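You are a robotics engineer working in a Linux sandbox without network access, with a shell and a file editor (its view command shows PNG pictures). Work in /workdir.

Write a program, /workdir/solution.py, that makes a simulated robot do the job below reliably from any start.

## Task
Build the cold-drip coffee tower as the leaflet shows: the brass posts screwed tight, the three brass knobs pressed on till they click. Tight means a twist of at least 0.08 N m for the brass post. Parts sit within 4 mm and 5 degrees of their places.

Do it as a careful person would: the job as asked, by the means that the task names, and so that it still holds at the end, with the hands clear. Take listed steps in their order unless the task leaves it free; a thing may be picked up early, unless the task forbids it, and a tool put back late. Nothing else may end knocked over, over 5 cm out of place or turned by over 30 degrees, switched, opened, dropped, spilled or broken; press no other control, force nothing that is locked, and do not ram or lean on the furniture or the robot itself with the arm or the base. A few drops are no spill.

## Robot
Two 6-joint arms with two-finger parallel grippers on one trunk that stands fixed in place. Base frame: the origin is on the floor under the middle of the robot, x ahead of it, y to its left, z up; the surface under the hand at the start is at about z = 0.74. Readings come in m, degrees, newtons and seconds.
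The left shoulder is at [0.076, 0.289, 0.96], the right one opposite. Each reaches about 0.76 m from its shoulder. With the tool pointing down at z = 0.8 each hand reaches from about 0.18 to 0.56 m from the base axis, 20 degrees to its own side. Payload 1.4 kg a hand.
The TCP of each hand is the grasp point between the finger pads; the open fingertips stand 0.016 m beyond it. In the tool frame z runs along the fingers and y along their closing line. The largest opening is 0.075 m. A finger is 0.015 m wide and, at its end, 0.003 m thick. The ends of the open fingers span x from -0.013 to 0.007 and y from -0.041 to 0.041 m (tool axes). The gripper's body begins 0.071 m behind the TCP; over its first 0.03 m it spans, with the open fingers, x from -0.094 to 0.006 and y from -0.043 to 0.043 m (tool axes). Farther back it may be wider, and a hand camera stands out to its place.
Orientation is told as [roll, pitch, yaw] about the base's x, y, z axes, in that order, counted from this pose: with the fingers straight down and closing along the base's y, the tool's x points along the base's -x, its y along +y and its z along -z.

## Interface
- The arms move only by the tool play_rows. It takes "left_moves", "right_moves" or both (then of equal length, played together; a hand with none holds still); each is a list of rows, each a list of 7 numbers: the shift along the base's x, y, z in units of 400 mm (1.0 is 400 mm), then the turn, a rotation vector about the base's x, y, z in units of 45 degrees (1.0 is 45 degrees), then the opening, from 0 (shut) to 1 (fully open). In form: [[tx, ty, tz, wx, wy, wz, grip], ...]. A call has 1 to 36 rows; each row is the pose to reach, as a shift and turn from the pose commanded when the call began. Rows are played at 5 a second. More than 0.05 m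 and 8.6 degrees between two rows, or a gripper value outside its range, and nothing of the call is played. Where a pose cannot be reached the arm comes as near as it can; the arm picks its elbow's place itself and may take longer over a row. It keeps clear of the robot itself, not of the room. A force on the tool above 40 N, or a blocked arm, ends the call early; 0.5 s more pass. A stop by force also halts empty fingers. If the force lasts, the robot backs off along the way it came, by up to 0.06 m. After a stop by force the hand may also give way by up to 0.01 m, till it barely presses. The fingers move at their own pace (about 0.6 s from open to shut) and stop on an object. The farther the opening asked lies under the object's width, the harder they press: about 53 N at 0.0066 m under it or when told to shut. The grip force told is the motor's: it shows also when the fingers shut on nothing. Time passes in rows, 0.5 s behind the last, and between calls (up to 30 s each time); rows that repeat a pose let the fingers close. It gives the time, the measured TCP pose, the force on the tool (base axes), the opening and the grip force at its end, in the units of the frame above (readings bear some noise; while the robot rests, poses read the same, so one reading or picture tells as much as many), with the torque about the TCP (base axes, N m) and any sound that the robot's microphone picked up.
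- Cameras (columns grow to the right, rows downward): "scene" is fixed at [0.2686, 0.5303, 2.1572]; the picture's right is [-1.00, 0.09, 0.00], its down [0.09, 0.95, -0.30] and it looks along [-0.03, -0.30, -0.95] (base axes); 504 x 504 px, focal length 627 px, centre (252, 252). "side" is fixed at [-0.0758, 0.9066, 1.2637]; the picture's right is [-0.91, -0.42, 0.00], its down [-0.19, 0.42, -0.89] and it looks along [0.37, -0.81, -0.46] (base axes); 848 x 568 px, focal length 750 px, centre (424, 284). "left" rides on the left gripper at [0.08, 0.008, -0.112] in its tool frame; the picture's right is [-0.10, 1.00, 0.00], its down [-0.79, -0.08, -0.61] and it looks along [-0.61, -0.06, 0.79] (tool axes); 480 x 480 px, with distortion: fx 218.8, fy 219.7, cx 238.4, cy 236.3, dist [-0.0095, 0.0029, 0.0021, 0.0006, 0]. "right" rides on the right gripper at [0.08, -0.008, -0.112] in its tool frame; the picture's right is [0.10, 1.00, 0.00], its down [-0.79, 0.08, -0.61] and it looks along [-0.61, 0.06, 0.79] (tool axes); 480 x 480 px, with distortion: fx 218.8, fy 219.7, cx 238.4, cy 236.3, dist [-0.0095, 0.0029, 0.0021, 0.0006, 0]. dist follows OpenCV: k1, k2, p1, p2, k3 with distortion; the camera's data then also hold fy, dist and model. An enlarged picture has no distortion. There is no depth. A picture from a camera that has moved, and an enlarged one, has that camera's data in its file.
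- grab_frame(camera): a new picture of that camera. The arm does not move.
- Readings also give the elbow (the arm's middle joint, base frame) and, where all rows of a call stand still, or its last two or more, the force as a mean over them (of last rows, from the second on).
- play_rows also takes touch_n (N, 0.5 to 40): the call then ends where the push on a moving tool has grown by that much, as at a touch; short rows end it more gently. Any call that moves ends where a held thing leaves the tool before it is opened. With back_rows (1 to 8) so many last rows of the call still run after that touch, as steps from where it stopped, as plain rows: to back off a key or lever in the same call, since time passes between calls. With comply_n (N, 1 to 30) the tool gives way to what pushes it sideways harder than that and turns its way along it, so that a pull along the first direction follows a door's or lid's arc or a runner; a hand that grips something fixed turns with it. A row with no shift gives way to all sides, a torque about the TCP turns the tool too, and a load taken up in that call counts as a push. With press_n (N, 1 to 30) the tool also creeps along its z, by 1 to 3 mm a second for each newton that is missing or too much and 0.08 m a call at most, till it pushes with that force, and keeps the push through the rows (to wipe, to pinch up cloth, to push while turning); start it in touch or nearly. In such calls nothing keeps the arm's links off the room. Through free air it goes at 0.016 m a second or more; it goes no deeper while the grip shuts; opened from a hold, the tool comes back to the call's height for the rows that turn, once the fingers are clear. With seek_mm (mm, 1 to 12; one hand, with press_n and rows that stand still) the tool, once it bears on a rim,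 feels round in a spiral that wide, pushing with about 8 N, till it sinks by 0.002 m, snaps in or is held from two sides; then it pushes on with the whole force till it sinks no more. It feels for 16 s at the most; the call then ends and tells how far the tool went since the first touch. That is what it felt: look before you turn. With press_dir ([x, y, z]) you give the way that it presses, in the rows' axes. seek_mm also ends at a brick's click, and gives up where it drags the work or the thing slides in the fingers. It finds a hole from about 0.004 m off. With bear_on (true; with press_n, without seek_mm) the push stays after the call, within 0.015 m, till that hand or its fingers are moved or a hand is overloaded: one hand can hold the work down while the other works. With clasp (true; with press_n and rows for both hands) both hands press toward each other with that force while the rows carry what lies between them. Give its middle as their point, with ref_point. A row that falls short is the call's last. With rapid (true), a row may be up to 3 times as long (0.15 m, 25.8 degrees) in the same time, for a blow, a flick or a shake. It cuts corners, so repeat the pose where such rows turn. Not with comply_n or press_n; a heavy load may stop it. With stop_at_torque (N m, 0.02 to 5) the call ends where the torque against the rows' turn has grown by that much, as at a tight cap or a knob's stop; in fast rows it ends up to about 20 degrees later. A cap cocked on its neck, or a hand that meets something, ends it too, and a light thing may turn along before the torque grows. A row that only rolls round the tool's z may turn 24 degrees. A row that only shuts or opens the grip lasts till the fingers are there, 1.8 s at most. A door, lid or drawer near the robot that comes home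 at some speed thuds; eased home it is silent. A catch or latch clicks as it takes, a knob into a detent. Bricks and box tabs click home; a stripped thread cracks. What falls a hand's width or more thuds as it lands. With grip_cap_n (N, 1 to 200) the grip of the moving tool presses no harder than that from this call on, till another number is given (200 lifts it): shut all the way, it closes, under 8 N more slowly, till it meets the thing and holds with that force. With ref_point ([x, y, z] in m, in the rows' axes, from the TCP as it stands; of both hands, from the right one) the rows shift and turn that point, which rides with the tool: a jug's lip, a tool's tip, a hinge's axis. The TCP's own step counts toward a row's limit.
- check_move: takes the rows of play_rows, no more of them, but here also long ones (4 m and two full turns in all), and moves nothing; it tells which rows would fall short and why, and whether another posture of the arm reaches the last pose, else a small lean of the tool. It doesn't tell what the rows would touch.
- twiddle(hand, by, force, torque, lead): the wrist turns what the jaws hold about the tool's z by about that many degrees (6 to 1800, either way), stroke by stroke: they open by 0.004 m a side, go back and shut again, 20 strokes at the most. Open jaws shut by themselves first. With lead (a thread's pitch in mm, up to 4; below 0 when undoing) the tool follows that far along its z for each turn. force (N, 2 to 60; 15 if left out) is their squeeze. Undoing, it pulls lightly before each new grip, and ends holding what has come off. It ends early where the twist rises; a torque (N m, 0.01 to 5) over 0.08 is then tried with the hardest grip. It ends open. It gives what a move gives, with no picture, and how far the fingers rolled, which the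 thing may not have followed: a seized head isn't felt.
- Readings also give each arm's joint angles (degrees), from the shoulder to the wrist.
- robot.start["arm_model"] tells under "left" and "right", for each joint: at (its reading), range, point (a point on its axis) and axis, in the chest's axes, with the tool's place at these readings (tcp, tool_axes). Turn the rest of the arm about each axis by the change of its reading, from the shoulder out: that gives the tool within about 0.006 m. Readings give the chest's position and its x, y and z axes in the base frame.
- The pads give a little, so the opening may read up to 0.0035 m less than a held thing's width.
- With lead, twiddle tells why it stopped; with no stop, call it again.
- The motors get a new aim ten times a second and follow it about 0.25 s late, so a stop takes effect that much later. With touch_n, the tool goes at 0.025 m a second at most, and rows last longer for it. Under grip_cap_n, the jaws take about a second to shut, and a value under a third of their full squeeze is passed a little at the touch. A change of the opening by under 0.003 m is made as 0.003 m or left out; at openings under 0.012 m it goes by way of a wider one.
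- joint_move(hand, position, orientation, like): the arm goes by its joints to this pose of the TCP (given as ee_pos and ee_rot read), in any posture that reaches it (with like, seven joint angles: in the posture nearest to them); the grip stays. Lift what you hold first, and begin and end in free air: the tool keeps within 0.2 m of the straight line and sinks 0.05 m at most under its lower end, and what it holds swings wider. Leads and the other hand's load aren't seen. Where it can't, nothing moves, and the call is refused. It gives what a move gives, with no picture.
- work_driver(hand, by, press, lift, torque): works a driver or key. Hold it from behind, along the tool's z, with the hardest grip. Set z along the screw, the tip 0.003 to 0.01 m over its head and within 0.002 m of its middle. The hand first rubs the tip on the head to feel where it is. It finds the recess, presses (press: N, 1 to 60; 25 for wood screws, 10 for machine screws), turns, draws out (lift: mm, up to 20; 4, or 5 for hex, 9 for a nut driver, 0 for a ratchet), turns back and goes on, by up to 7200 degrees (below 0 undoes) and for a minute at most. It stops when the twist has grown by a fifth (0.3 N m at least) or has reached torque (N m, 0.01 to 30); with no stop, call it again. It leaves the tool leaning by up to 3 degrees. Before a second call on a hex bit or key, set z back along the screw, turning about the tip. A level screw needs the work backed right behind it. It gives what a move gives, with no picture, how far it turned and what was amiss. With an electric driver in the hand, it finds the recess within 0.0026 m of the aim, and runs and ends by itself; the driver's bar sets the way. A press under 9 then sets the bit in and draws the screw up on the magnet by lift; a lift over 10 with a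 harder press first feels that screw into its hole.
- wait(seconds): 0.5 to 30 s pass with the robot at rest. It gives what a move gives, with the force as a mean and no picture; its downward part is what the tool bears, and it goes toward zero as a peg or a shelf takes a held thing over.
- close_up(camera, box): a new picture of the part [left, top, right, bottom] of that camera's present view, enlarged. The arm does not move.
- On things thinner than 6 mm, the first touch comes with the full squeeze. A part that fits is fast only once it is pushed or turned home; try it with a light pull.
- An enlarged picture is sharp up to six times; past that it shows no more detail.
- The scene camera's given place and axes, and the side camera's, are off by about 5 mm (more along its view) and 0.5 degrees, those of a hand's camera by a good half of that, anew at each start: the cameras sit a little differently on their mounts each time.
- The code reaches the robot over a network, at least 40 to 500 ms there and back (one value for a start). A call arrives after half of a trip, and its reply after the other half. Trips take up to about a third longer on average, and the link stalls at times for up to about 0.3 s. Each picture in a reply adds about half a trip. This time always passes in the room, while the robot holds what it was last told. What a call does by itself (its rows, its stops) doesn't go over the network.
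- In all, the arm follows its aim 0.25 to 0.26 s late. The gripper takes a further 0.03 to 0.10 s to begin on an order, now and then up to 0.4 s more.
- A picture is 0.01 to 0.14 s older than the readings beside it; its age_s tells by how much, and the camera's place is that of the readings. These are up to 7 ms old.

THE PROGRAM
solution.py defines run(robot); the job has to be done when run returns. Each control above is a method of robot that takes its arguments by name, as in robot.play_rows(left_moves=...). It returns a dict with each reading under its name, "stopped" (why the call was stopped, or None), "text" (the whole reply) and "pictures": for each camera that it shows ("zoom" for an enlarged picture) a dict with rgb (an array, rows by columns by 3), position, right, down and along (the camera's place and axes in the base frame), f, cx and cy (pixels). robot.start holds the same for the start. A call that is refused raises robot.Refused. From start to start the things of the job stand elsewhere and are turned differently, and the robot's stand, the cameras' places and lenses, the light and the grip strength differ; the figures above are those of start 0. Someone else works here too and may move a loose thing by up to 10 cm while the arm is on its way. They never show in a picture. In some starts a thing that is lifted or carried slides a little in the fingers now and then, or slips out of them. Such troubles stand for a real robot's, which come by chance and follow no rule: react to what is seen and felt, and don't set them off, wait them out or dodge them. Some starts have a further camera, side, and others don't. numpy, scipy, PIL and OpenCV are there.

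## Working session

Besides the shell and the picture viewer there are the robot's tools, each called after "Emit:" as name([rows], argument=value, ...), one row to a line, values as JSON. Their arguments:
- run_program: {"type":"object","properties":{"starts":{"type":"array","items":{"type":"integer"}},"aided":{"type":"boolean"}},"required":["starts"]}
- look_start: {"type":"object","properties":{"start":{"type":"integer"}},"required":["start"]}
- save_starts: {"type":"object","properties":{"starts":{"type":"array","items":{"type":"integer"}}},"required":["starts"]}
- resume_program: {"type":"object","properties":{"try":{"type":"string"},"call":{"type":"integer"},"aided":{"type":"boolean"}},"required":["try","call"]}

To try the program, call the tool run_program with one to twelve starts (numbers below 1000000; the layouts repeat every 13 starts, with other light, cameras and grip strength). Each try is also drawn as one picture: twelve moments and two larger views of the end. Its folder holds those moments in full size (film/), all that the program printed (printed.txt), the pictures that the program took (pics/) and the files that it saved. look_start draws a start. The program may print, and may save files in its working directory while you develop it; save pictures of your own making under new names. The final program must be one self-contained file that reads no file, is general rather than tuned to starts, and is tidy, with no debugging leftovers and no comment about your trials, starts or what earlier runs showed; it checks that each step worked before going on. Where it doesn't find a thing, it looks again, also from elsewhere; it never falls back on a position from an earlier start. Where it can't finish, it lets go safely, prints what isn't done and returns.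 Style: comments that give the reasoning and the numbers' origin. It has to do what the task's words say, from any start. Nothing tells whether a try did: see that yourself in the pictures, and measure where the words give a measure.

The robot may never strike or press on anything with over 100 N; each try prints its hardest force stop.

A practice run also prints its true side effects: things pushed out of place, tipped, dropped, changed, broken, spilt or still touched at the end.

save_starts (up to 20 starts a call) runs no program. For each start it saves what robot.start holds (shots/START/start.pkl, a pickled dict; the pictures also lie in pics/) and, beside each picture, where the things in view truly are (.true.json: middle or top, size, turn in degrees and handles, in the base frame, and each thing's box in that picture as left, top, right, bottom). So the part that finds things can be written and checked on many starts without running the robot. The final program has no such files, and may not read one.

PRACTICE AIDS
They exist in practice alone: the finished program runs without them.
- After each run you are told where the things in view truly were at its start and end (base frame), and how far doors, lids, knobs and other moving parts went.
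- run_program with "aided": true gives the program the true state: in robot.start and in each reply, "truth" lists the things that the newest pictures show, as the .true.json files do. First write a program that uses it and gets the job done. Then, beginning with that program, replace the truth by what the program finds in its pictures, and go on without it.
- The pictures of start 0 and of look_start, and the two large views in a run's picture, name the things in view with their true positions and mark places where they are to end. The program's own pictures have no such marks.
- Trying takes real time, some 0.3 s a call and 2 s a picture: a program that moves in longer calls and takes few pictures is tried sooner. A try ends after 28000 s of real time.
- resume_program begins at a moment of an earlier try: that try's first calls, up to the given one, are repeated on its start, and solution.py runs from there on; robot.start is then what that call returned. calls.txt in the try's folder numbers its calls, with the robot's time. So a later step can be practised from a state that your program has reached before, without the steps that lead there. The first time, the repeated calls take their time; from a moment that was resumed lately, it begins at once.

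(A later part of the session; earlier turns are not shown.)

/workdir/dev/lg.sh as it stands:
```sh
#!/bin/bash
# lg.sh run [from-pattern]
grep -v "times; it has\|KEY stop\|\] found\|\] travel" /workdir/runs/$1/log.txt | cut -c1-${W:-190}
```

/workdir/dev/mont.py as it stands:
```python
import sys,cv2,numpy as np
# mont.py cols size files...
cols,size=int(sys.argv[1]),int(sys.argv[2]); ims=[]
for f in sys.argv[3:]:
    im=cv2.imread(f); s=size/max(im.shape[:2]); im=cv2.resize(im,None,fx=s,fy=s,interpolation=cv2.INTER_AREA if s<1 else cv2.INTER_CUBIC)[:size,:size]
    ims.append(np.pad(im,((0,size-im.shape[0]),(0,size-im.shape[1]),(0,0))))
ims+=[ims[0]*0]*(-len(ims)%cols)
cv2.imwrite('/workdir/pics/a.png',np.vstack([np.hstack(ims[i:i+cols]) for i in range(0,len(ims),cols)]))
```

Emit:
run_program(starts=[39,40,41,42,44,46,47,48,50,51])

```text
start 39: the program ran to its end; ended at 929 s after 586 calls; force stops 1, the hardest at 46 N; side effects: none; picture: runs/017_start39/film.png
truly, at the start (base frame, m): tower base middle [0.308, -0.094, 0.754], turned 64.0 degrees; black post middle [0.188, 0.302, 0.799], turned -92.0 degrees; black post middle [0.186, 0.25, 0.799], turned -92.0 degrees; black post middle [0.185, 0.198, 0.799], turned -92.0 degrees; dark shelf middle [0.37, 0.17, 0.745], turned -176.0 degrees; pale shelf middle [0.286, 0.441, 0.745], turned 53.0 degrees; glass carafe middle [0.236, -0.331, 0.774], turned 2.0 degrees; grounds cup middle [0.45, -0.286, 0.764], turned -176.0 degrees; drip screen middle [0.197, 0.055, 0.75], turned 93.0 degrees; blue water tank middle [0.406, -0.392, 0.779], turned -61.0 degrees; tank lid middle [0.333, -0.257, 0.755], turned -114.0 degrees; brass post middle [0.244, 0.301, 0.81], turned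 -92.0 degrees; brass knob middle [0.33, 0.051, 0.75], turned 123.0 degrees; brass post middle [0.242, 0.249, 0.81], turned -92.0 degrees; brass knob middle [0.187, -0.199, 0.75], turned -114.0 degrees; brass post middle [0.241, 0.197, 0.81], turned -92.0 degrees
truly, at the end (base frame, m): tower base middle [0.307, -0.076, 0.754], turned 68.0 degrees; black post middle [0.188, 0.303, 0.799], turned -92.0 degrees; black post middle [0.186, 0.251, 0.799], turned -92.0 degrees; black post middle [0.185, 0.199, 0.799], turned -92.0 degrees; dark shelf middle [0.323, -0.095, 0.853], turned -172.0 degrees; pale shelf middle [0.286, 0.441, 0.745], turned 53.0 degrees; glass carafe middle [0.321, -0.082, 0.792], turned 7.0 degrees; grounds cup middle [0.321, -0.082, 0.864], turned -157.0 degrees; drip screen middle [0.197, 0.055, 0.75], turned 93.0 degrees; blue water tank middle [0.422, -0.225, 0.769], turned -13.0 degrees; tank lid middle [0.334, -0.201, 0.755], turned -160.0 degrees; brass post middle [0.266, -0.059, 0.814], turned -113.0 degrees; brass knob middle [0.33, 0.051, 0.75], turned 123.0 degrees; brass post middle [0.33, -0.141, 0.814], turned -176.0 degrees; brass knob middle [0.187, -0.199, 0.75], turned -114.0 degrees; brass post middle [0.368, -0.044, 0.814], turned -134.0 degrees
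FAILED at 7 Trouble('the right arm stopped: stopped in row 5 (right hand): the force on the tool passed its limit at 46 N (the readings are from after the stop); the commanded pose is now the measured one')

start 40: the program ran to its end; ended at 1290 s after 720 calls; force stops 0; side effects: none; picture: runs/017_start40/film.png
truly, at the start (base frame, m): tower base middle [0.403, 0.066, 0.754], turned 22.0 degrees; black post middle [0.394, 0.329, 0.799], turned -96.0 degrees; black post middle [0.389, 0.277, 0.799], turned -96.0 degrees; black post middle [0.384, 0.225, 0.799], turned -96.0 degrees; dark shelf middle [0.614, 0.216, 0.745], turned -69.0 degrees; pale shelf middle [0.636, 0.39, 0.745], turned -84.0 degrees; glass carafe middle [0.646, -0.049, 0.774], turned 85.0 degrees; grounds cup middle [0.553, -0.002, 0.764], turned -71.0 degrees; drip screen middle [0.486, -0.355, 0.75], turned 105.0 degrees; blue water tank middle [0.478, -0.152, 0.779], turned -49.0 degrees; tank lid middle [0.551, -0.264, 0.755], turned 121.0 degrees; brass post middle [0.45, 0.323, 0.81], turned -96.0 degrees; brass knob middle [0.658, -0.201, 0.75], turned 4.0 degrees; brass post middle [0.445, 0.272, 0.81], turned -96.0 degrees; brass knob middle [0.577, -0.073, 0.75], turned 61.0 degrees; brass post middle [0.44, 0.22, 0.81], turned -96.0 degrees
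truly, at the end (base frame, m): tower base middle [0.401, 0.066, 0.754], turned 19.0 degrees; black post middle [0.465, 0.039, 0.903], turned -107.0 degrees; black post middle [0.367, 0.006, 0.903], turned -136.0 degrees; black post middle [0.387, 0.108, 0.903], turned -116.0 degrees; dark shelf middle [0.42, 0.048, 0.853], turned -101.0 degrees; pale shelf middle [0.421, 0.048, 0.935], turned -101.0 degrees; glass carafe middle [0.405, 0.051, 0.793], turned 134.0 degrees; grounds cup middle [0.406, 0.052, 0.864], turned -42.0 degrees; blue water tank middle [0.405, 0.052, 0.961], turned -30.0 degrees; tank lid middle [0.406, 0.052, 1.008], turned 161.0 degrees; brass post middle [0.387, 0.108, 0.814], turned -127.0 degrees; brass knob middle [0.367, 0.006, 0.95], turned 33.0 degrees; brass post middle [0.367, 0.006, 0.814], turned -137.0 degrees; brass knob middle [0.465, 0.039, 0.95], turned 108.0 degrees; brass post middle [0.465, 0.04, 0.814], turned -125.0 degrees; brass knob middle [0.387, 0.108, 0.95], turned -78.0 degrees
DONE 1289.8

start 41: the program ran to its end; ended at 348 s after 246 calls; force stops 0; side effects: tower low2 is still touched; picture: runs/017_start41/film.png
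truly, at the start (base frame, m): tower base middle [0.434, -0.037, 0.754], turned 67.0 degrees; black post middle [0.346, 0.254, 0.799], turned -115.0 degrees; black post middle [0.324, 0.207, 0.799], turned -115.0 degrees; black post middle [0.302, 0.16, 0.799], turned -115.0 degrees; dark shelf middle [0.549, 0.176, 0.745], turned 171.0 degrees; pale shelf middle [0.534, 0.347, 0.745], turned 148.0 degrees; glass carafe middle [0.34, -0.352, 0.774], turned 107.0 degrees; grounds cup middle [0.477, -0.201, 0.764], turned -159.0 degrees; drip screen middle [0.344, -0.197, 0.75], turned 87.0 degrees; blue water tank middle [0.574, -0.249, 0.779], turned -180.0 degrees; tank lid middle [0.512, -0.378, 0.755], turned 84.0 degrees; brass post middle [0.397, 0.23, 0.81], turned -115.0 degrees; brass knob middle [0.582, -0.065, 0.75], turned -3.0 degrees; brass post middle [0.375, 0.183, 0.81], turned -115.0 degrees; brass knob middle [0.294, -0.086, 0.75], turned 71.0 degrees; brass post middle [0.352, 0.136, 0.81], turned -115.0 degrees
truly, at the end (base frame, m): tower base middle [0.44, -0.027, 0.754], turned 78.0 degrees; black post middle [0.346, 0.254, 0.799], turned -115.0 degrees; black post middle [0.324, 0.207, 0.799], turned -115.0 degrees; black post middle [0.302, 0.16, 0.799], turned -115.0 degrees; dark shelf middle [0.549, 0.176, 0.745], turned 171.0 degrees; pale shelf middle [0.534, 0.347, 0.745], turned 148.0 degrees; glass carafe middle [0.34, -0.352, 0.774], turned 107.0 degrees; grounds cup middle [0.477, -0.201, 0.764], turned -159.0 degrees; drip screen middle [0.344, -0.197, 0.75], turned 87.0 degrees; blue water tank middle [0.574, -0.249, 0.779], turned -180.0 degrees; tank lid middle [0.512, -0.378, 0.755], turned 84.0 degrees; brass post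 middle [0.397, 0.23, 0.81], turned -115.0 degrees; brass knob middle [0.582, -0.065, 0.75], turned -3.0 degrees; brass post middle [0.375, 0.183, 0.81], turned -115.0 degrees; brass knob middle [0.294, -0.086, 0.75], turned 71.0 degrees; brass post middle [0.485, -0.002, 0.891], turned -132.0 degrees
FAILED at 1 Lost('the tower is not where it was')

start 42: the program ran to its end; ended at 1336 s after 803 calls; force stops 0; side effects: none; picture: runs/017_start42/film.png
truly, at the start (base frame, m): tower base middle [0.494, 0.058, 0.754], turned -94.0 degrees; black post middle [0.421, 0.315, 0.799], turned -100.0 degrees; black post middle [0.413, 0.263, 0.799], turned -100.0 degrees; black post middle [0.404, 0.212, 0.799], turned -100.0 degrees; dark shelf middle [0.637, 0.236, 0.745], turned -80.0 degrees; pale shelf middle [0.62, 0.447, 0.745], turned -157.0 degrees; glass carafe middle [0.627, 0.011, 0.774], turned -62.0 degrees; grounds cup middle [0.486, -0.317, 0.764], turned 130.0 degrees; drip screen middle [0.624, -0.161, 0.75], turned 112.0 degrees; blue water tank middle [0.47, -0.182, 0.779], turned 97.0 degrees; tank lid middle [0.37, -0.273, 0.755], turned -81.0 degrees; brass post middle [0.477, 0.305, 0.81], turned -100.0 degrees; brass knob middle [0.498, -0.082, 0.75], turned -56.0 degrees; brass post middle [0.468, 0.254, 0.81], turned -100.0 degrees; brass knob middle [0.355, -0.024, 0.75], turned -52.0 degrees; brass post middle [0.459, 0.203, 0.81], turned -100.0 degrees
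truly, at the end (base frame, m): tower base middle [0.494, 0.06, 0.754], turned -97.0 degrees; black post middle [0.456, 0.117, 0.903], turned -126.0 degrees; black post middle [0.443, 0.013, 0.903], turned -126.0 degrees; black post middle [0.539, 0.054, 0.903], turned -116.0 degrees; dark shelf middle [0.495, 0.061, 0.853], turned -97.0 degrees; pale shelf middle [0.47, 0.05, 0.935], turned 143.0 degrees; glass carafe middle [0.478, 0.063, 0.792], turned -88.0 degrees; grounds cup middle [0.481, 0.063, 0.864], turned 174.0 degrees; drip screen middle [0.482, 0.065, 0.887], turned 115.0 degrees; blue water tank middle [0.478, 0.06, 0.961], turned 121.0 degrees; tank lid middle [0.479, 0.06, 1.008], turned -48.0 degrees; brass post middle [0.443, 0.014, 0.814], turned -135.0 degrees; brass knob middle [0.443, 0.013, 0.95], turned -24.0 degrees; brass post middle [0.456, 0.117, 0.814], turned -116.0 degrees; brass knob middle [0.539, 0.054, 0.95], turned -17.0 degrees; brass post middle [0.539, 0.055, 0.814], turned -126.0 degrees
DONE 1335.6

start 44: the program ran to its end; ended at 1273 s after 887 calls; force stops 0; side effects: none; picture: runs/017_start44/film.png
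truly, at the start (base frame, m): tower base middle [0.407, -0.062, 0.754], turned 131.0 degrees; black post middle [0.394, 0.203, 0.799], turned -91.0 degrees; black post middle [0.393, 0.151, 0.799], turned -91.0 degrees; black post middle [0.391, 0.099, 0.799], turned -91.0 degrees; dark shelf middle [0.604, 0.008, 0.745], turned -111.0 degrees; pale shelf middle [0.578, 0.255, 0.745], turned -108.0 degrees; glass carafe middle [0.633, -0.234, 0.774], turned 36.0 degrees; grounds cup middle [0.485, -0.261, 0.764], turned 24.0 degrees; drip screen middle [0.429, -0.345, 0.75], turned 75.0 degrees; blue water tank middle [0.622, -0.457, 0.779], turned 84.0 degrees; tank lid middle [0.452, -0.472, 0.755], turned -16.0 degrees; brass post middle [0.45, 0.201, 0.81], turned -91.0 degrees; brass knob middle [0.37, -0.303, 0.75], turned 108.0 degrees; brass post middle [0.449, 0.149, 0.81], turned -91.0 degrees; brass knob middle [0.607, -0.309, 0.75], turned 61.0 degrees; brass post middle [0.447, 0.097, 0.81], turned -91.0 degrees
truly, at the end (base frame, m): tower base middle [0.405, -0.063, 0.754], turned 127.0 degrees; black post middle [0.41, 0.006, 0.903], turned -133.0 degrees; black post middle [0.37, -0.09, 0.903], turned -103.0 degrees; black post middle [0.473, -0.077, 0.903], turned -132.0 degrees; dark shelf middle [0.43, -0.06, 0.853], turned -113.0 degrees; pale shelf middle [0.406, -0.062, 0.935], turned 127.0 degrees; glass carafe middle [0.416, -0.054, 0.792], turned 54.0 degrees; grounds cup middle [0.416, -0.055, 0.864], turned 52.0 degrees; drip screen middle [0.417, -0.054, 0.887], turned 123.0 degrees; blue water tank middle [0.418, -0.054, 0.961], turned 142.0 degrees; tank lid middle [0.419, -0.054, 1.008], turned 44.0 degrees; brass post middle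 [0.409, 0.006, 0.814], turned -125.0 degrees; brass knob middle [0.41, 0.006, 0.95], turned 144.0 degrees; brass post middle [0.369, -0.09, 0.814], turned -123.0 degrees; brass knob middle [0.37, -0.09, 0.95], turned 100.0 degrees; brass post middle [0.472, -0.077, 0.814], turned -85.0 degrees
DONE 1273.2

start 46: the program ran to its end; ended at 1202 s after 811 calls; force stops 0; side effects: none; picture: runs/017_start46/film.png
truly, at the start (base frame, m): tower base middle [0.378, -0.16, 0.754], turned 173.0 degrees; black post middle [0.295, 0.149, 0.799], turned -84.0 degrees; black post middle [0.3, 0.097, 0.799], turned -84.0 degrees; black post middle [0.305, 0.046, 0.799], turned -84.0 degrees; dark shelf middle [0.491, 0.043, 0.745], turned 89.0 degrees; pale shelf middle [0.507, 0.231, 0.745], turned 23.0 degrees; glass carafe middle [0.512, -0.108, 0.774], turned 89.0 degrees; grounds cup middle [0.274, -0.444, 0.764], turned 54.0 degrees; drip screen middle [0.474, -0.387, 0.75], turned -168.0 degrees; blue water tank middle [0.561, -0.212, 0.779], turned -157.0 degrees; tank lid middle [0.546, -0.477, 0.755], turned -11.0 degrees; brass post middle [0.35, 0.155, 0.81], turned -84.0 degrees; brass knob middle [0.351, -0.359, 0.75], turned 71.0 degrees; brass post middle [0.355, 0.103, 0.81], turned -84.0 degrees; brass knob middle [0.329, -0.007, 0.75], turned 136.0 degrees; brass post middle [0.36, 0.051, 0.81], turned -84.0 degrees
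truly, at the end (base frame, m): tower base middle [0.378, -0.159, 0.754], turned 172.0 degrees; black post middle [0.333, -0.106, 0.903], turned -113.0 degrees; black post middle [0.372, -0.203, 0.903], turned -124.0 degrees; black post middle [0.436, -0.122, 0.903], turned -113.0 degrees; dark shelf middle [0.369, -0.135, 0.853], turned 52.0 degrees; pale shelf middle [0.395, -0.138, 0.935], turned -68.0 degrees; glass carafe middle [0.38, -0.143, 0.792], turned 102.0 degrees; grounds cup middle [0.381, -0.144, 0.864], turned 146.0 degrees; drip screen middle [0.382, -0.143, 0.887], turned -126.0 degrees; blue water tank middle [0.381, -0.143, 0.961], turned -145.0 degrees; tank lid middle [0.381, -0.143, 1.008], turned 40.0 degrees; brass post middle [0.333, -0.107, 0.814], turned -134.0 degrees; brass knob middle [0.436, -0.122, 0.95], turned 113.0 degrees; brass post middle [0.372, -0.203, 0.814], turned -144.0 degrees; brass knob middle [0.333, -0.106, 0.95], turned 129.0 degrees; brass post middle [0.436, -0.121, 0.814], turned -134.0 degrees
DONE 1202.3

start 47: the program ran to its end; ended at 377 s after 309 calls; force stops 0; side effects: tower low0 is still touched; picture: runs/017_start47/film.png
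truly, at the start (base frame, m): tower base middle [0.481, -0.019, 0.754], turned 4.0 degrees; black post middle [0.413, 0.307, 0.799], turned -81.0 degrees; black post middle [0.421, 0.255, 0.799], turned -81.0 degrees; black post middle [0.43, 0.204, 0.799], turned -81.0 degrees; dark shelf middle [0.609, 0.153, 0.745], turned -69.0 degrees; pale shelf middle [0.617, 0.375, 0.745], turned -116.0 degrees; glass carafe middle [0.652, -0.103, 0.774], turned -76.0 degrees; grounds cup middle [0.419, -0.228, 0.764], turned 70.0 degrees; drip screen middle [0.557, -0.163, 0.75], turned 172.0 degrees; blue water tank middle [0.641, -0.33, 0.779], turned -12.0 degrees; tank lid middle [0.575, -0.238, 0.755], turned -174.0 degrees; brass post middle [0.469, 0.315, 0.81], turned -81.0 degrees; brass knob middle [0.417, 0.133, 0.75], turned 173.0 degrees; brass post middle [0.477, 0.264, 0.81], turned -81.0 degrees; brass knob middle [0.452, -0.141, 0.75], turned -157.0 degrees; brass post middle [0.485, 0.213, 0.81], turned -81.0 degrees
truly, at the end (base frame, m): tower base middle [0.481, -0.019, 0.754], turned 4.0 degrees; black post middle [0.413, 0.307, 0.799], turned -81.0 degrees; black post middle [0.422, 0.255, 0.799], turned -81.0 degrees; black post middle [0.43, 0.204, 0.799], turned -81.0 degrees; dark shelf middle [0.609, 0.153, 0.745], turned -69.0 degrees; pale shelf middle [0.617, 0.375, 0.745], turned -116.0 degrees; glass carafe middle [0.652, -0.103, 0.774], turned -76.0 degrees; grounds cup middle [0.419, -0.228, 0.764], turned 70.0 degrees; drip screen middle [0.557, -0.163, 0.75], turned 172.0 degrees; blue water tank middle [0.641, -0.33, 0.779], turned -12.0 degrees; tank lid middle [0.575, -0.238, 0.755], turned -174.0 degrees; brass post middle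 [0.539, -0.064, 0.833], turned -117.0 degrees; brass knob middle [0.417, 0.133, 0.75], turned 173.0 degrees; brass post middle [0.477, 0.264, 0.81], turned -81.0 degrees; brass knob middle [0.452, -0.141, 0.75], turned -157.0 degrees; brass post middle [0.485, 0.213, 0.81], turned -81.0 degrees
FAILED at 1 Trouble('the brass post does not go in')

start 48: the program ran to its end; ended at 333 s after 244 calls; force stops 0; side effects: tower low2 is still touched; picture: runs/017_start48/film.png
truly, at the start (base frame, m): tower base middle [0.537, -0.046, 0.754], turned -98.0 degrees; black post middle [0.401, 0.305, 0.799], turned -93.0 degrees; black post middle [0.398, 0.253, 0.799], turned -93.0 degrees; black post middle [0.396, 0.202, 0.799], turned -93.0 degrees; dark shelf middle [0.572, 0.171, 0.745], turned -91.0 degrees; pale shelf middle [0.566, 0.345, 0.745], turned -89.0 degrees; glass carafe middle [0.602, -0.221, 0.774], turned -48.0 degrees; grounds cup middle [0.417, -0.239, 0.764], turned -151.0 degrees; drip screen middle [0.401, -0.047, 0.75], turned -3.0 degrees; blue water tank middle [0.574, -0.31, 0.779], turned 8.0 degrees; tank lid middle [0.482, -0.399, 0.755], turned 36.0 degrees; brass post middle [0.456, 0.303, 0.81], turned -93.0 degrees; brass knob middle [0.648, -0.014, 0.75], turned 124.0 degrees; brass post middle [0.454, 0.251, 0.81], turned -93.0 degrees; brass knob middle [0.374, 0.011, 0.75], turned 115.0 degrees; brass post middle [0.452, 0.199, 0.81], turned -93.0 degrees
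truly, at the end (base frame, m): tower base middle [0.537, -0.046, 0.754], turned -98.0 degrees; black post middle [0.401, 0.305, 0.799], turned -93.0 degrees; black post middle [0.398, 0.254, 0.799], turned -93.0 degrees; black post middle [0.396, 0.202, 0.799], turned -93.0 degrees; dark shelf middle [0.572, 0.171, 0.745], turned -91.0 degrees; pale shelf middle [0.566, 0.345, 0.745], turned -89.0 degrees; glass carafe middle [0.602, -0.221, 0.774], turned -48.0 degrees; grounds cup middle [0.417, -0.239, 0.764], turned -151.0 degrees; drip screen middle [0.401, -0.047, 0.75], turned -3.0 degrees; blue water tank middle [0.574, -0.31, 0.779], turned 8.0 degrees; tank lid middle [0.482, -0.399, 0.755], turned 36.0 degrees; brass post middle [0.456, 0.303, 0.81], turned -93.0 degrees; brass knob middle [0.648, -0.014, 0.75], turned 124.0 degrees; brass post middle [0.454, 0.251, 0.81], turned -93.0 degrees; brass knob middle [0.374, 0.011, 0.75], turned 115.0 degrees; brass post middle [0.582, -0.053, 0.826], turned -120.0 degrees
FAILED at 1 Trouble('the brass post does not go in')

start 50: the program ran to its end; ended at 1329 s after 720 calls; force stops 0; side effects: none; picture: runs/017_start50/film.png
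truly, at the start (base frame, m): tower base middle [0.446, 0.15, 0.754], turned -95.0 degrees; black post middle [0.34, 0.398, 0.799], turned -91.0 degrees; black post middle [0.339, 0.346, 0.799], turned -91.0 degrees; black post middle [0.339, 0.294, 0.799], turned -91.0 degrees; dark shelf middle [0.564, 0.339, 0.745], turned -63.0 degrees; pale shelf middle [0.532, 0.567, 0.745], turned 27.0 degrees; glass carafe middle [0.401, 0.024, 0.774], turned -180.0 degrees; grounds cup middle [0.595, 0.01, 0.764], turned -18.0 degrees; drip screen middle [0.592, -0.086, 0.75], turned 34.0 degrees; blue water tank middle [0.544, -0.212, 0.779], turned -109.0 degrees; tank lid middle [0.431, -0.228, 0.755], turned 178.0 degrees; brass post middle [0.396, 0.397, 0.81], turned -91.0 degrees; brass knob middle [0.324, -0.033, 0.75], turned 71.0 degrees; brass post middle [0.395, 0.345, 0.81], turned -91.0 degrees; brass knob middle [0.335, 0.07, 0.75], turned -30.0 degrees; brass post middle [0.395, 0.293, 0.81], turned -91.0 degrees
truly, at the end (base frame, m): tower base middle [0.446, 0.15, 0.754], turned -95.0 degrees; black post middle [0.397, 0.102, 0.903], turned -136.0 degrees; black post middle [0.407, 0.206, 0.903], turned -126.0 degrees; black post middle [0.492, 0.145, 0.903], turned -126.0 degrees; dark shelf middle [0.447, 0.15, 0.853], turned -95.0 degrees; pale shelf middle [0.447, 0.15, 0.935], turned -95.0 degrees; glass carafe middle [0.431, 0.152, 0.793], turned 134.0 degrees; grounds cup middle [0.432, 0.152, 0.864], turned 7.0 degrees; drip screen middle [0.433, 0.154, 0.887], turned 78.0 degrees; blue water tank middle [0.433, 0.151, 0.961], turned -65.0 degrees; tank lid middle [0.434, 0.151, 1.008], turned -150.0 degrees; brass post middle [0.397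, 0.102, 0.814], turned -138.0 degrees; brass knob middle [0.492, 0.145, 0.95], turned 105.0 degrees; brass post middle [0.491, 0.146, 0.814], turned -116.0 degrees; brass knob middle [0.397, 0.102, 0.95], turned -14.0 degrees; brass post middle [0.406, 0.206, 0.814], turned -106.0 degrees
DONE 1329.3

start 51: the program ran to its end; ended at 1342 s after 903 calls; force stops 0; side effects: none; picture: runs/017_start51/film.png
truly, at the start (base frame, m): tower base middle [0.44, -0.093, 0.754], turned -166.0 degrees; black post middle [0.316, 0.195, 0.799], turned -94.0 degrees; black post middle [0.312, 0.143, 0.799], turned -94.0 degrees; black post middle [0.309, 0.091, 0.799], turned -94.0 degrees; dark shelf middle [0.481, 0.1, 0.745], turned 99.0 degrees; pale shelf middle [0.51, 0.264, 0.745], turned -171.0 degrees; glass carafe middle [0.421, -0.239, 0.774], turned 151.0 degrees; grounds cup middle [0.542, -0.253, 0.764], turned -80.0 degrees; drip screen middle [0.565, -0.471, 0.75], turned -125.0 degrees; blue water tank middle [0.334, -0.465, 0.779], turned 105.0 degrees; tank lid middle [0.37, -0.34, 0.755], turned 52.0 degrees; brass post middle [0.372, 0.191, 0.81], turned -94.0 degrees; brass knob middle [0.588, -0.11, 0.75], turned -157.0 degrees; brass post middle [0.368, 0.139, 0.81], turned -94.0 degrees; brass knob middle [0.521, -0.326, 0.75], turned 110.0 degrees; brass post middle [0.365, 0.087, 0.81], turned -94.0 degrees
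truly, at the end (base frame, m): tower base middle [0.438, -0.091, 0.754], turned -167.0 degrees; black post middle [0.378, -0.059, 0.903], turned -102.0 degrees; black post middle [0.449, -0.135, 0.903], turned -132.0 degrees; black post middle [0.479, -0.035, 0.903], turned -121.0 degrees; dark shelf middle [0.421, -0.073, 0.853], turned 73.0 degrees; pale shelf middle [0.44, -0.091, 0.935], turned -167.0 degrees; glass carafe middle [0.434, -0.077, 0.792], turned 121.0 degrees; grounds cup middle [0.436, -0.077, 0.864], turned -68.0 degrees; drip screen middle [0.437, -0.076, 0.887], turned -92.0 degrees; blue water tank middle [0.334, -0.465, 0.779], turned 105.0 degrees; tank lid middle [0.37, -0.34, 0.755], turned 52.0 degrees; brass post middle [0.378, -0.06, 0.814], turned -132.0 degrees; brass knob middle [0.449, -0.135, 0.95], turned 176.0 degrees; brass post middle [0.449, -0.135, 0.814], turned -143.0 degrees; brass knob middle [0.479, -0.035, 0.95], turned 139.0 degrees; brass post middle [0.479, -0.036, 0.814], turned -133.0 degrees
FAILED at 14 Lost('no knob is to be seen')
```

```bash
cd /workdir; for r in 47 48 41; do echo "=== $r"; dev/lg.sh 017_start$r | grep -v "^  \|Traceback" | sed -n 1,200p | grep -v "tower 0\.\|held brass" | cut -c1-150 | head -${N:-42}; done
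```

```text
=== 47
[29 61] calibrated left [0.64 1.21 1.03 1.28 0.72 2.27 1.26 0.92 1.77] [-1.29  3.34 -1.91] [-0.37 -0.73 -0.46 -1.33 -0.75 -3.08] [-0.1  -1.57 -4.28 -0
[49 121] calibrated right [1.15 1.1  1.1  1.71 1.13 2.   0.84 1.02 2.11] [-7.17  4.58 -1.22] [ 0.14 -0.74 -0.8  -2.49  1.5   3.03] [-2.14  0.56 -1.74 
[104 162] ==== checkpoint 01
[104 162] PICK brass post right cost 0.23 tilt 30 tip 52 [ 462.68 -135.13  754.  ]
[106 188] locate brass post 0.14 [-11.56  -5.24  -0.13   0.     0.    -0.  ]
[106 188] !! LOST the brass post is not where it was
[161 229] ==== checkpoint 01
[161 229] PICK brass post left cost 0.58 tilt 38 tip 66 [475.94 318.37 754.  ]
[163 250] locate brass post 0.7 [-2.05  3.52 -1.8   0.37  0.01 -0.  ]
[165 254]   settle 0.7410864788402014
[166 255]   gripped F [-1.2 -0.3 -0.5] M [-0.01 -0.1   0.01] w 14.0 g 57
[167 257]   lifted F [-0.6  1.  -3.1] M [ 0.01 -0.07 -0.01] w 14.0 g 57
[182 274]   settle 0.5 land [-0.31 -0.3  11.  ] dip [ 0.84 -0.16 10.13]
[183 275]    down [ 1.13 -0.56 10.47] F [ 4.7 -3.6  1.4] M [0.13 0.13 0.05] w 14.0 g 57
[188 279]   settle 0.5 land [-0.05 -0.07 11.  ] dip [ 1.89 -0.07 10.66]
[189 280]    down [ 5.24  0.53 12.82] F [-6.   3.6 -0.2] M [ 0.01 -0.06  0.04] w 14.0 g 57
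[201 289]   settle 1.2 land [-1.78 -0.13 11.  ] dip [ 0.4  -0.14 10.65]
[202 290]    down [ 5.87  0.3  11.3 ] F [ 6.1 -4.6  0. ] M [0.03 0.1  0.03] w 14.0 g 58
[211 297]   settle 0.7 land [ 1.91 -0.02 11.  ] dip [ 3.84 -0.02 11.13]
[212 298]    down [ 7.36  0.75 13.78] F [-5.8  4.4 -1.1] M [-0.03  0.    0.04] w 14.0 g 57
[224 308]   settle 2.3 land [-0.04  1.42 11.  ] dip [ 1.93  1.4  11.92]
[225 309]    down [ 6.27  0.46 11.  ] F [-1.3  1.  -1.1] M [ 0.03  0.   -0.06] w 14.0 g 58
[231 313]   settle 0.6 land [-0.58 -1.35 11.  ] dip [ 0.51 -1.35 10.78]
[232 314]    down [ 4.21 -0.42 12.74] F [-5.6  4.3 -0.9] M [ 0.   -0.01  0.02] w 14.0 g 57
[244 324]   settle 2.0 land [-2.63  0.25 11.  ] dip [-1.1   0.09 10.32]
[245 325]    down [ 5.37  0.23 11.19] F [ 8.6 -6.7  0.9] M [0.09 0.16 0.01] w 14.0 g 57
[257 334]   settle 1.9 land [ 3.25  0.07 11.  ] dip [ 4.92  0.04 10.57]
[258 335]    down [ 8.38 -0.05 12.22] F [-6.7  4.4 -2.1] M [-0.01 -0.04 -0.04] w 14.0 g 57
[269 344]   settle 0.9 land [ 1.4   0.84 11.  ] dip [ 2.96  0.83 10.35]
[270 345]    down [ 7.49  0.04 11.  ] F [-0.4  0.6 -0.5] M [ 0.04  0.   -0.05] w 14.0 g 57
[281 354]   settle 0.3 land [ 0.86 -1.17 11.  ] dip [ 2.95 -1.17 11.58]
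[282 355]    down [ 6.19 -0.18 12.09] F [ 3.2 -1.7  0.3] M [ 0.    0.12 -0.01] w 14.0 g 57
[294 364]   settle 4.2 land [-0.43  1.12 11.  ] dip [ 3.92  0.77 13.26]
[295 365]    down [ 7.45 -0.18 11.23] F [ 6.9 -6.1 -0.5] M [ 0.08  0.08 -0.03] w 14.0 g 57
[307 375]   settle 1.3 land [-1.26 -1.32 11.  ] dip [ 0.53 -1.33 10.02]
[308 376]    down [ 6.22 -0.77 11.16] F [ 5.  -3.5 -1.1] M [ 0.01  0.07 -0.03] w 14.0 g 57
[309 377] !! LOST the brass post does not go in
<run_path>.Trouble: the brass post does not go in

=== 48
[25 54] calibrated left [1.39 1.21 1.6  2.11 0.97 1.27 1.33] [ 7.17  1.42 -2.45] [ 0.05 -0.86  0.18  0.81  0.41  0.81] [-0.79  2.13 -4.86  0.08  0.25 
[45 116] calibrated right [0.8  0.52 0.93 0.82 1.28 1.31 0.69 0.73 1.01] [ 8.14 -2.39 -3.54] [-0.45 -1.06  0.14  1.43 -1.17  4.46] [ 3.59 -0.46  0.09 
[100 167] ==== checkpoint 01
[100 167] PICK brass post left cost 0.72 tilt 45 tip 66 [455.56 201.27 754.  ]
[102 192] locate brass post 0.7 [-2.29 -0.01 -1.71  0.21 -0.04 -0.  ]
[104 196]   settle 0.2223325490756491
[105 197]   gripped F [-1.6  0.6 -0.4] M [ 0.01 -0.11 -0.01] w 14.0 g 59
[106 199]   lifted F [ 0.5 -0.4 -3.1] M [ 0.   -0.04 -0.02] w 14.0 g 59
[122 217]   settle 3.8 land [ 1.56 -0.02 11.  ] dip [ 3.41  0.02 11.31]
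[123 219]    down [ 7.25  0.86 13.18] F [-6.9  3.9 -0.9] M [-0.02 -0.02  0.04] w 13.8 g 59
[135 230]   settle 2.5 land [ 1.06  0.09 11.  ] dip [ 3.43  0.47 11.99]
[136 231]    down [ 7.79  0.62 13.37] F [-2.5  1.4 -0.1] M [0.03 0.02 0.01] w 13.8 g 59
[148 242]   settle 1.4 land [-0.81 -0.15 11.  ] dip [ 2.69 -0.15 13.06]
[149 243]    down [ 6.75 -0.48 15.69] F [ 0.4 -0.2 -1.2] M [ 0.02  0.06 -0.01] w 13.8 g 60
[154 247]   settle 0.4 land [ 1.19  0.07 11.  ] dip [ 3.17  0.07 10.68]
[155 249]    down [ 7.45 -0.12 14.15] F [-6.2  4.8 -0.8] M [ 0.01 -0.02 -0.05] w 13.8 g 60
[167 260]   settle 1.5 land [ 0.03  1.47 11.  ] dip [2.41 1.46 9.7 ]
[168 261]    down [ 6.6  -0.18 10.69] F [-4.1  3.2  0.4] M [0.06 0.04 0.04] w 13.8 g 59
[180 272]   settle 1.3 land [-0.08 -1.25 11.  ] dip [ 1.72 -1.19 11.83]
[181 273]    down [ 6.22 -0.36 11.46] F [ 1.9 -0.9  1. ] M [0.03 0.13 0.03] w 13.8 g 59
[192 283]   settle 0.4 land [-3.15  0.02 11.  ] dip [-1.55  0.   12.25]
[193 284]    down [ 2.85 -0.55 11.35] F [ 5.8 -4.8 -1.3] M [0.08 0.04 0.01] w 13.8 g 59
[205 296]   settle 0.4 land [ 2.4  -0.02 11.  ] dip [ 4.55 -0.01 12.05]
[206 297]    down [10.28 -1.03 15.6 ] F [-12.1   8.6  -0.8] M [-0.03 -0.06 -0.04] w 13.8 g 59
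[213 303]   settle 0.6 land [ 1.59  1.16 11.  ] dip [ 3.42  1.19 11.63]
[214 304]    down [ 6.   -1.49 13.2 ] F [-10.8   7.   -1. ] M [-0.03 -0.06 -0.01] w 13.8 g 59
[222 312]   settle 0.6 land [ 0.32 -1.24 11.  ] dip [ 2.72 -1.23 13.16]
[223 313]    down [ 4.14 -0.91 12.96] F [-9.8  7.9 -0.9] M [-0.02  0.04  0.03] w 13.8 g 59
[229 318]   settle 0.6 land [-2.25  1.   11.  ] dip [ 0.56  1.01 11.07]
[230 320]    down [ 5.05 -0.21 11.95] F [-4.6  3.4  0.7] M [ 0.01 -0.06 -0.07] w 13.8 g 60
[242 331]   settle 1.7 land [-1.03 -1.61 11.  ] dip [ 1.31 -1.6  11.57]
[243 332]    down [ 5.19 -1.42 10.38] F [ 2.8 -2.3  0.5] M [0.06 0.07 0.02] w 13.8 g 59
[244 333] !! LOST the brass post does not go in
<run_path>.Trouble: the brass post does not go in

=== 41
[29 62] calibrated left [1.87 1.71 1.19 1.8  2.06 2.33 0.91 1.43 2.83] [14.43  5.67 -6.74] [-0.5  -0.72 -0.33  4.39 -0.69 -0.65] [ 2.35  0.98  1.68  0
[49 121] calibrated right [0.96 1.34 2.11 0.8  1.52 1.34 0.72 0.82 2.07] [-7.45  6.19  0.59] [-0.29 -1.06  0.56 -1.83  0.06  0.5 ] [ 2.01  1.76 -0.85 
[104 162] ==== checkpoint 01
[104 162] PICK brass post left cost 0.21 tilt 23 tip 66 [349.23 142.3  754.  ]
[106 188] locate brass post 0.74 [ 0.17 -0.01 -1.01  0.07 -0.02  0.  ]
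[107 190]   settle 0.6495834254473801
[108 191]   gripped F [-0.3  1.2 -0.5] M [ 0.01 -0.05 -0.04] w 13.9 g 55
[109 193]   lifted F [-0.1 -0.7 -2.3] M [-0.09 -0.03 -0.04] w 13.9 g 54
[122 206]   settle 0.5 land [-1.18  0.16 11.  ] dip [ 2.03  0.06 11.76]
[123 207]    down [ 6.61  0.32 12.42] F [ 5.9 -4.6  4.9] M [0.14 0.15 0.04] w 13.9 g 55
[129 212]   settle 0.3 land [-0.39  0.24 11.  ] dip [ 3.04  0.02 12.38]
[130 213]    down [6.06 0.28 9.82] F [-1.5  0.8  1.2] M [-0.01  0.09  0.09] w 13.8 g 55
[137 218]   settle 0.7 land [-1.34  0.1  11.  ] dip [0.78 0.1  9.2 ]
[138 220]    down [0.95 0.47 7.99] F [ 3.7 -4.   0. ] M [0.06 0.07 0.01] w 13.8 g 56
[139 220]    down [0.66 0.35 4.77] F [-3.2  2.1  0.3] M [ 0.05  0.04 -0.02] w 13.8 g 55
[141 220]   IN brass post [0.04 0.37 6.76]
[145 224] INSPECT brass post 0.75 [ 0.04 -0.27  3.5   0.35  0.07 -0.  ]
[145 224] TIGHTEN left 29.999999999999996 140.0
[159 246]   stroke 140 lag [-0.69  3.16 -1.09  2.31  1.41 -1.1 ] F [-5.2  2.4  3. ] M [-0.21 -0.37  0.04] w 0.0 g 29
[169 260]   stroke 280 lag [-0.43  4.16 -0.97  7.71  2.11 -0.57] F [-1.1 -1.8  4. ] M [-0.13 -0.46  0.08] w 0.0 g 29
[172 264] !! LOST the tower is not where it was
[228 308] ==== checkpoint 01
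[228 308] PICK brass post left cost 0.15 tilt 23 tip 52 [498.47  17.81 754.  ]
[231 334] locate brass post 0.75 [ 3.34 -4.09  6.42  0.03  0.15  0.  ]
[240 342]   settle 0.9595472807083354
[241 343]   gripped F [-2.8  2.1  0. ] M [0.06 0.11 0.  ] w 13.9 g 55
[242 346]   lifted F [-5.5  5.  -4.7] M [-0.02 -0.12  0.02] w 13.9 g 55
[246 348] !! LOST the tower is not where it was
<run_path>.Lost: the tower is not where it was
```

```bash
cd /workdir; grep -H "!!" runs/017_start*/log.txt | grep -v "HEARD snap" | cut -c14-170
```

```text
t39/log.txt:[507 852] !! LOST the fingers did not get the screen
t39/log.txt:[520 866] !! LOST the fingers did not get the screen
t39/log.txt:[522 867] !! LOST the screen is not where it was
t39/log.txt:[585 928] !! LOST the screen is not where it was
t39/log.txt:[586 929] !! STOPPED stopped in row 5 (right hand): the force on the tool passed its limit at 46 N (the reading
t41/log.txt:[172 264] !! LOST the tower is not where it was
t41/log.txt:[246 348] !! LOST the tower is not where it was
t44/log.txt:[490 762] !! LOST the dark shelf is not where it was
t46/log.txt:[382 666] !! LOST the carafe is not where it was
t47/log.txt:[106 188] !! LOST the brass post is not where it was
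t47/log.txt:[309 377] !! LOST the brass post does not go in
t48/log.txt:[244 333] !! LOST the brass post does not go in
t50/log.txt:[655 1212] !! STOPPED stopped in row 2 (right hand): the arm was blocked; the commanded pose is now the measured
t51/log.txt:[686 1148] !! LOST no knob is to be seen
t51/log.txt:[741 1198] !! LOST no knob is to be seen
t51/log.txt:[795 1246] !! LOST no knob is to be seen
t51/log.txt:[849 1295] !! LOST no knob is to be seen
t51/log.txt:[903 1342] !! LOST no knob is to be seen
```

```bash
cd /workdir; dev/lg.sh 017_start47 | sed -n 8,36p | cut -c1-170;  dev/lg.sh 017_start41 | sed -n 28,44p | cut -c1-170; ls runs/017_start47/dbg/*.jpg | head -14 | tr '\n' ' '; python3 dev/mont.py 3 430 runs/017_start47/dbg/0106.jpg runs/017_start47/dbg/0175.jpg runs/017_start47/dbg/0176.jpg runs/017_start47/dbg/0191.jpg runs/017_start41/dbg/014[89].jpg runs/017_start41/dbg/015*.jpg runs/017_start41/dbg/016*.jpg  runs/017_start41/dbg/017*.jpg 2>&1 | tail -1
```

```text
[161 229] PICK brass post left cost 0.58 tilt 38 tip 66 [475.94 318.37 754.  ]
[163 250] locate brass post 0.7 [-2.05  3.52 -1.8   0.37  0.01 -0.  ]
[165 254]   settle 0.7410864788402014
[166 255]   gripped F [-1.2 -0.3 -0.5] M [-0.01 -0.1   0.01] w 14.0 g 57
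[167 257]   lifted F [-0.6  1.  -3.1] M [ 0.01 -0.07 -0.01] w 14.0 g 57
[168 257]   held brass post 0.79 [ 0.24 -0.69  0.33  0.01 -0.07 -0.  ] w 14.0
[170 264]   held brass post 0.6 [ 0.23 -0.67  0.37  0.03 -0.06 -0.  ] w 14.0
[171 264]   tower 0.74 [-0.4   0.62 -0.47  0.08 -0.08  0.03]
[173 266]   held brass post 0.63 [ 0.3  -0.61  0.35  0.07 -0.09 -0.  ] w 14.0
[174 266]   tower 0.78 [ 0.22  0.17 -0.52  0.21 -0.02 -0.13] close 0.72 [0.18 0.12 0.47]
[182 274]   settle 0.5 land [-0.31 -0.3  11.  ] dip [ 0.84 -0.16 10.13]
[183 275]    down [ 1.13 -0.56 10.47] F [ 4.7 -3.6  1.4] M [0.13 0.13 0.05] w 14.0 g 57
[185 276]   held brass post 0.66 [ 0.13 -0.52  0.4   0.14 -0.04 -0.  ] w 14.0
[186 276]   tower 0.78 [-1.07 -0.44  0.42  0.18  0.06  0.01] close 0.75 [ 0.01 -0.04 -0.11]
[188 279]   settle 0.5 land [-0.05 -0.07 11.  ] dip [ 1.89 -0.07 10.66]
[189 280]    down [ 5.24  0.53 12.82] F [-6.   3.6 -0.2] M [ 0.01 -0.06  0.04] w 14.0 g 57
[191 281]   held brass post 0.64 [ 0.16 -0.48  0.39  0.16 -0.03 -0.  ] w 14.0
[192 281]   tower 0.79 [-0.07  0.01  0.48  0.2   0.04 -0.06] close 0.73 [ 0.02 -0.03 -0.05]
[201 289]   settle 1.2 land [-1.78 -0.13 11.  ] dip [ 0.4  -0.14 10.65]
[202 290]    down [ 5.87  0.3  11.3 ] F [ 6.1 -4.6  0. ] M [0.03 0.1  0.03] w 14.0 g 58
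[204 291]   held brass post 0.66 [ 0.07 -0.42  0.41  0.19  0.02 -0.  ] w 14.0
[205 291]   tower 0.78 [ 0.01  0.26  0.32  0.19  0.06 -0.08] close 0.73 [ 0.08 -0.01  0.04]
[211 297]   settle 0.7 land [ 1.91 -0.02 11.  ] dip [ 3.84 -0.02 11.13]
[212 298]    down [ 7.36  0.75 13.78] F [-5.8  4.4 -1.1] M [-0.03  0.    0.04] w 14.0 g 57
[214 299]   held brass post 0.65 [-0.01 -0.4   0.45  0.21  0.    0.  ] w 14.0
[215 299]   tower 0.79 [ 0.23 -0.11  0.45  0.21  0.05 -0.09] close 0.75 [0.15 0.   0.14]
[224 308]   settle 2.3 land [-0.04  1.42 11.  ] dip [ 1.93  1.4  11.92]
[225 309]    down [ 6.27  0.46 11.  ] F [-1.3  1.  -1.1] M [ 0.03  0.   -0.06] w 14.0 g 58
[227 310]   held brass post 0.64 [ 0.   -0.36  0.45  0.24  0.02 -0.  ] w 14.0
[145 224]   tower 0.80 [ 0.11  0.76 -0.33 -0.01 -0.08 -0.11] close 0.83 [ 0.04 -0.17 -0.38]
[145 224] INSPECT brass post 0.75 [ 0.04 -0.27  3.5   0.35  0.07 -0.  ]
[145 224] TIGHTEN left 29.999999999999996 140.0
[147 231]   tower 0.72 [ 4.86 -9.27  6.53 -0.29 -0.23  0.11]
[152 236]   tower 0.81 [-5.43  9.93 -2.93  0.33  0.13 -0.13]
[159 246]   stroke 140 lag [-0.69  3.16 -1.09  2.31  1.41 -1.1 ] F [-5.2  2.4  3. ] M [-0.21 -0.37  0.04] w 0.0 g 29
[162 250]   tower 0.47 [-7.51  8.57 -4.54  0.06  0.26 -1.63]
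[169 260]   stroke 280 lag [-0.43  4.16 -0.97  7.71  2.11 -0.57] F [-1.1 -1.8  4. ] M [-0.13 -0.46  0.08] w 0.0 g 29
[172 264]   tower 0.32 [-3.95 15.04 -0.81 -0.02 -0.01  3.69]
[172 264] !! LOST the tower is not where it was
[228 308] ==== checkpoint 01
[228 308] PICK brass post left cost 0.15 tilt 23 tip 52 [498.47  17.81 754.  ]
[231 334] locate brass post 0.75 [ 3.34 -4.09  6.42  0.03  0.15  0.  ]
[240 342]   settle 0.9595472807083354
[241 343]   gripped F [-2.8  2.1  0. ] M [0.06 0.11 0.  ] w 13.9 g 55
[242 346]   lifted F [-5.5  5.  -4.7] M [-0.02 -0.12  0.02] w 13.9 g 55
[243 346]   held brass post 0.77 [ 0.07  0.29 -0.19  0.09  0.12 -0.  ] w 13.9
runs/017_start47/dbg/0106.jpg runs/017_start47/dbg/0163.jpg runs/017_start47/dbg/0168.jpg runs/017_start47/dbg/0170.jpg runs/017_start47/dbg/0171.jpg runs/017_start47/dbg/0173.jpg runs/017_start47/dbg/0174.jpg runs/017_start47/dbg/0185.jpg runs/017_start47/dbg/0186.jpg runs/017_start47/dbg/0191.jpg runs/017_start47/dbg/0192.jpg runs/017_start47/dbg/0204.jpg runs/017_start47/dbg/0205.jpg runs/017_start47/dbg/0214.jpg AttributeError: 'NoneType' object has no attribute 'shape'
```

```bash
cd /workdir; python3 dev/mont.py 3 430 runs/017_start47/dbg/0106.jpg runs/017_start47/dbg/0173.jpg runs/017_start47/dbg/0174.jpg runs/017_start41/dbg/014[57].jpg runs/017_start41/dbg/015*.jpg runs/017_start41/dbg/016*.jpg  runs/017_start41/dbg/017*.jpg 2>&1 | tail -1; ls runs/017_start41/dbg/*.jpg | tr '\n' ' ' | sed 's/runs.017_start41.dbg.//g'
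```

```text
0106.jpg 0110.jpg 0112.jpg 0113.jpg 0115.jpg 0116.jpg 0125.jpg 0126.jpg 0132.jpg 0133.jpg 0140.jpg 0141.jpg 0145.jpg 0145b.jpg 0147.jpg 0152.jpg 0162.jpg 0172.jpg 0231.jpg 0243.jpg 0245.jpg 0246.jpg 
```

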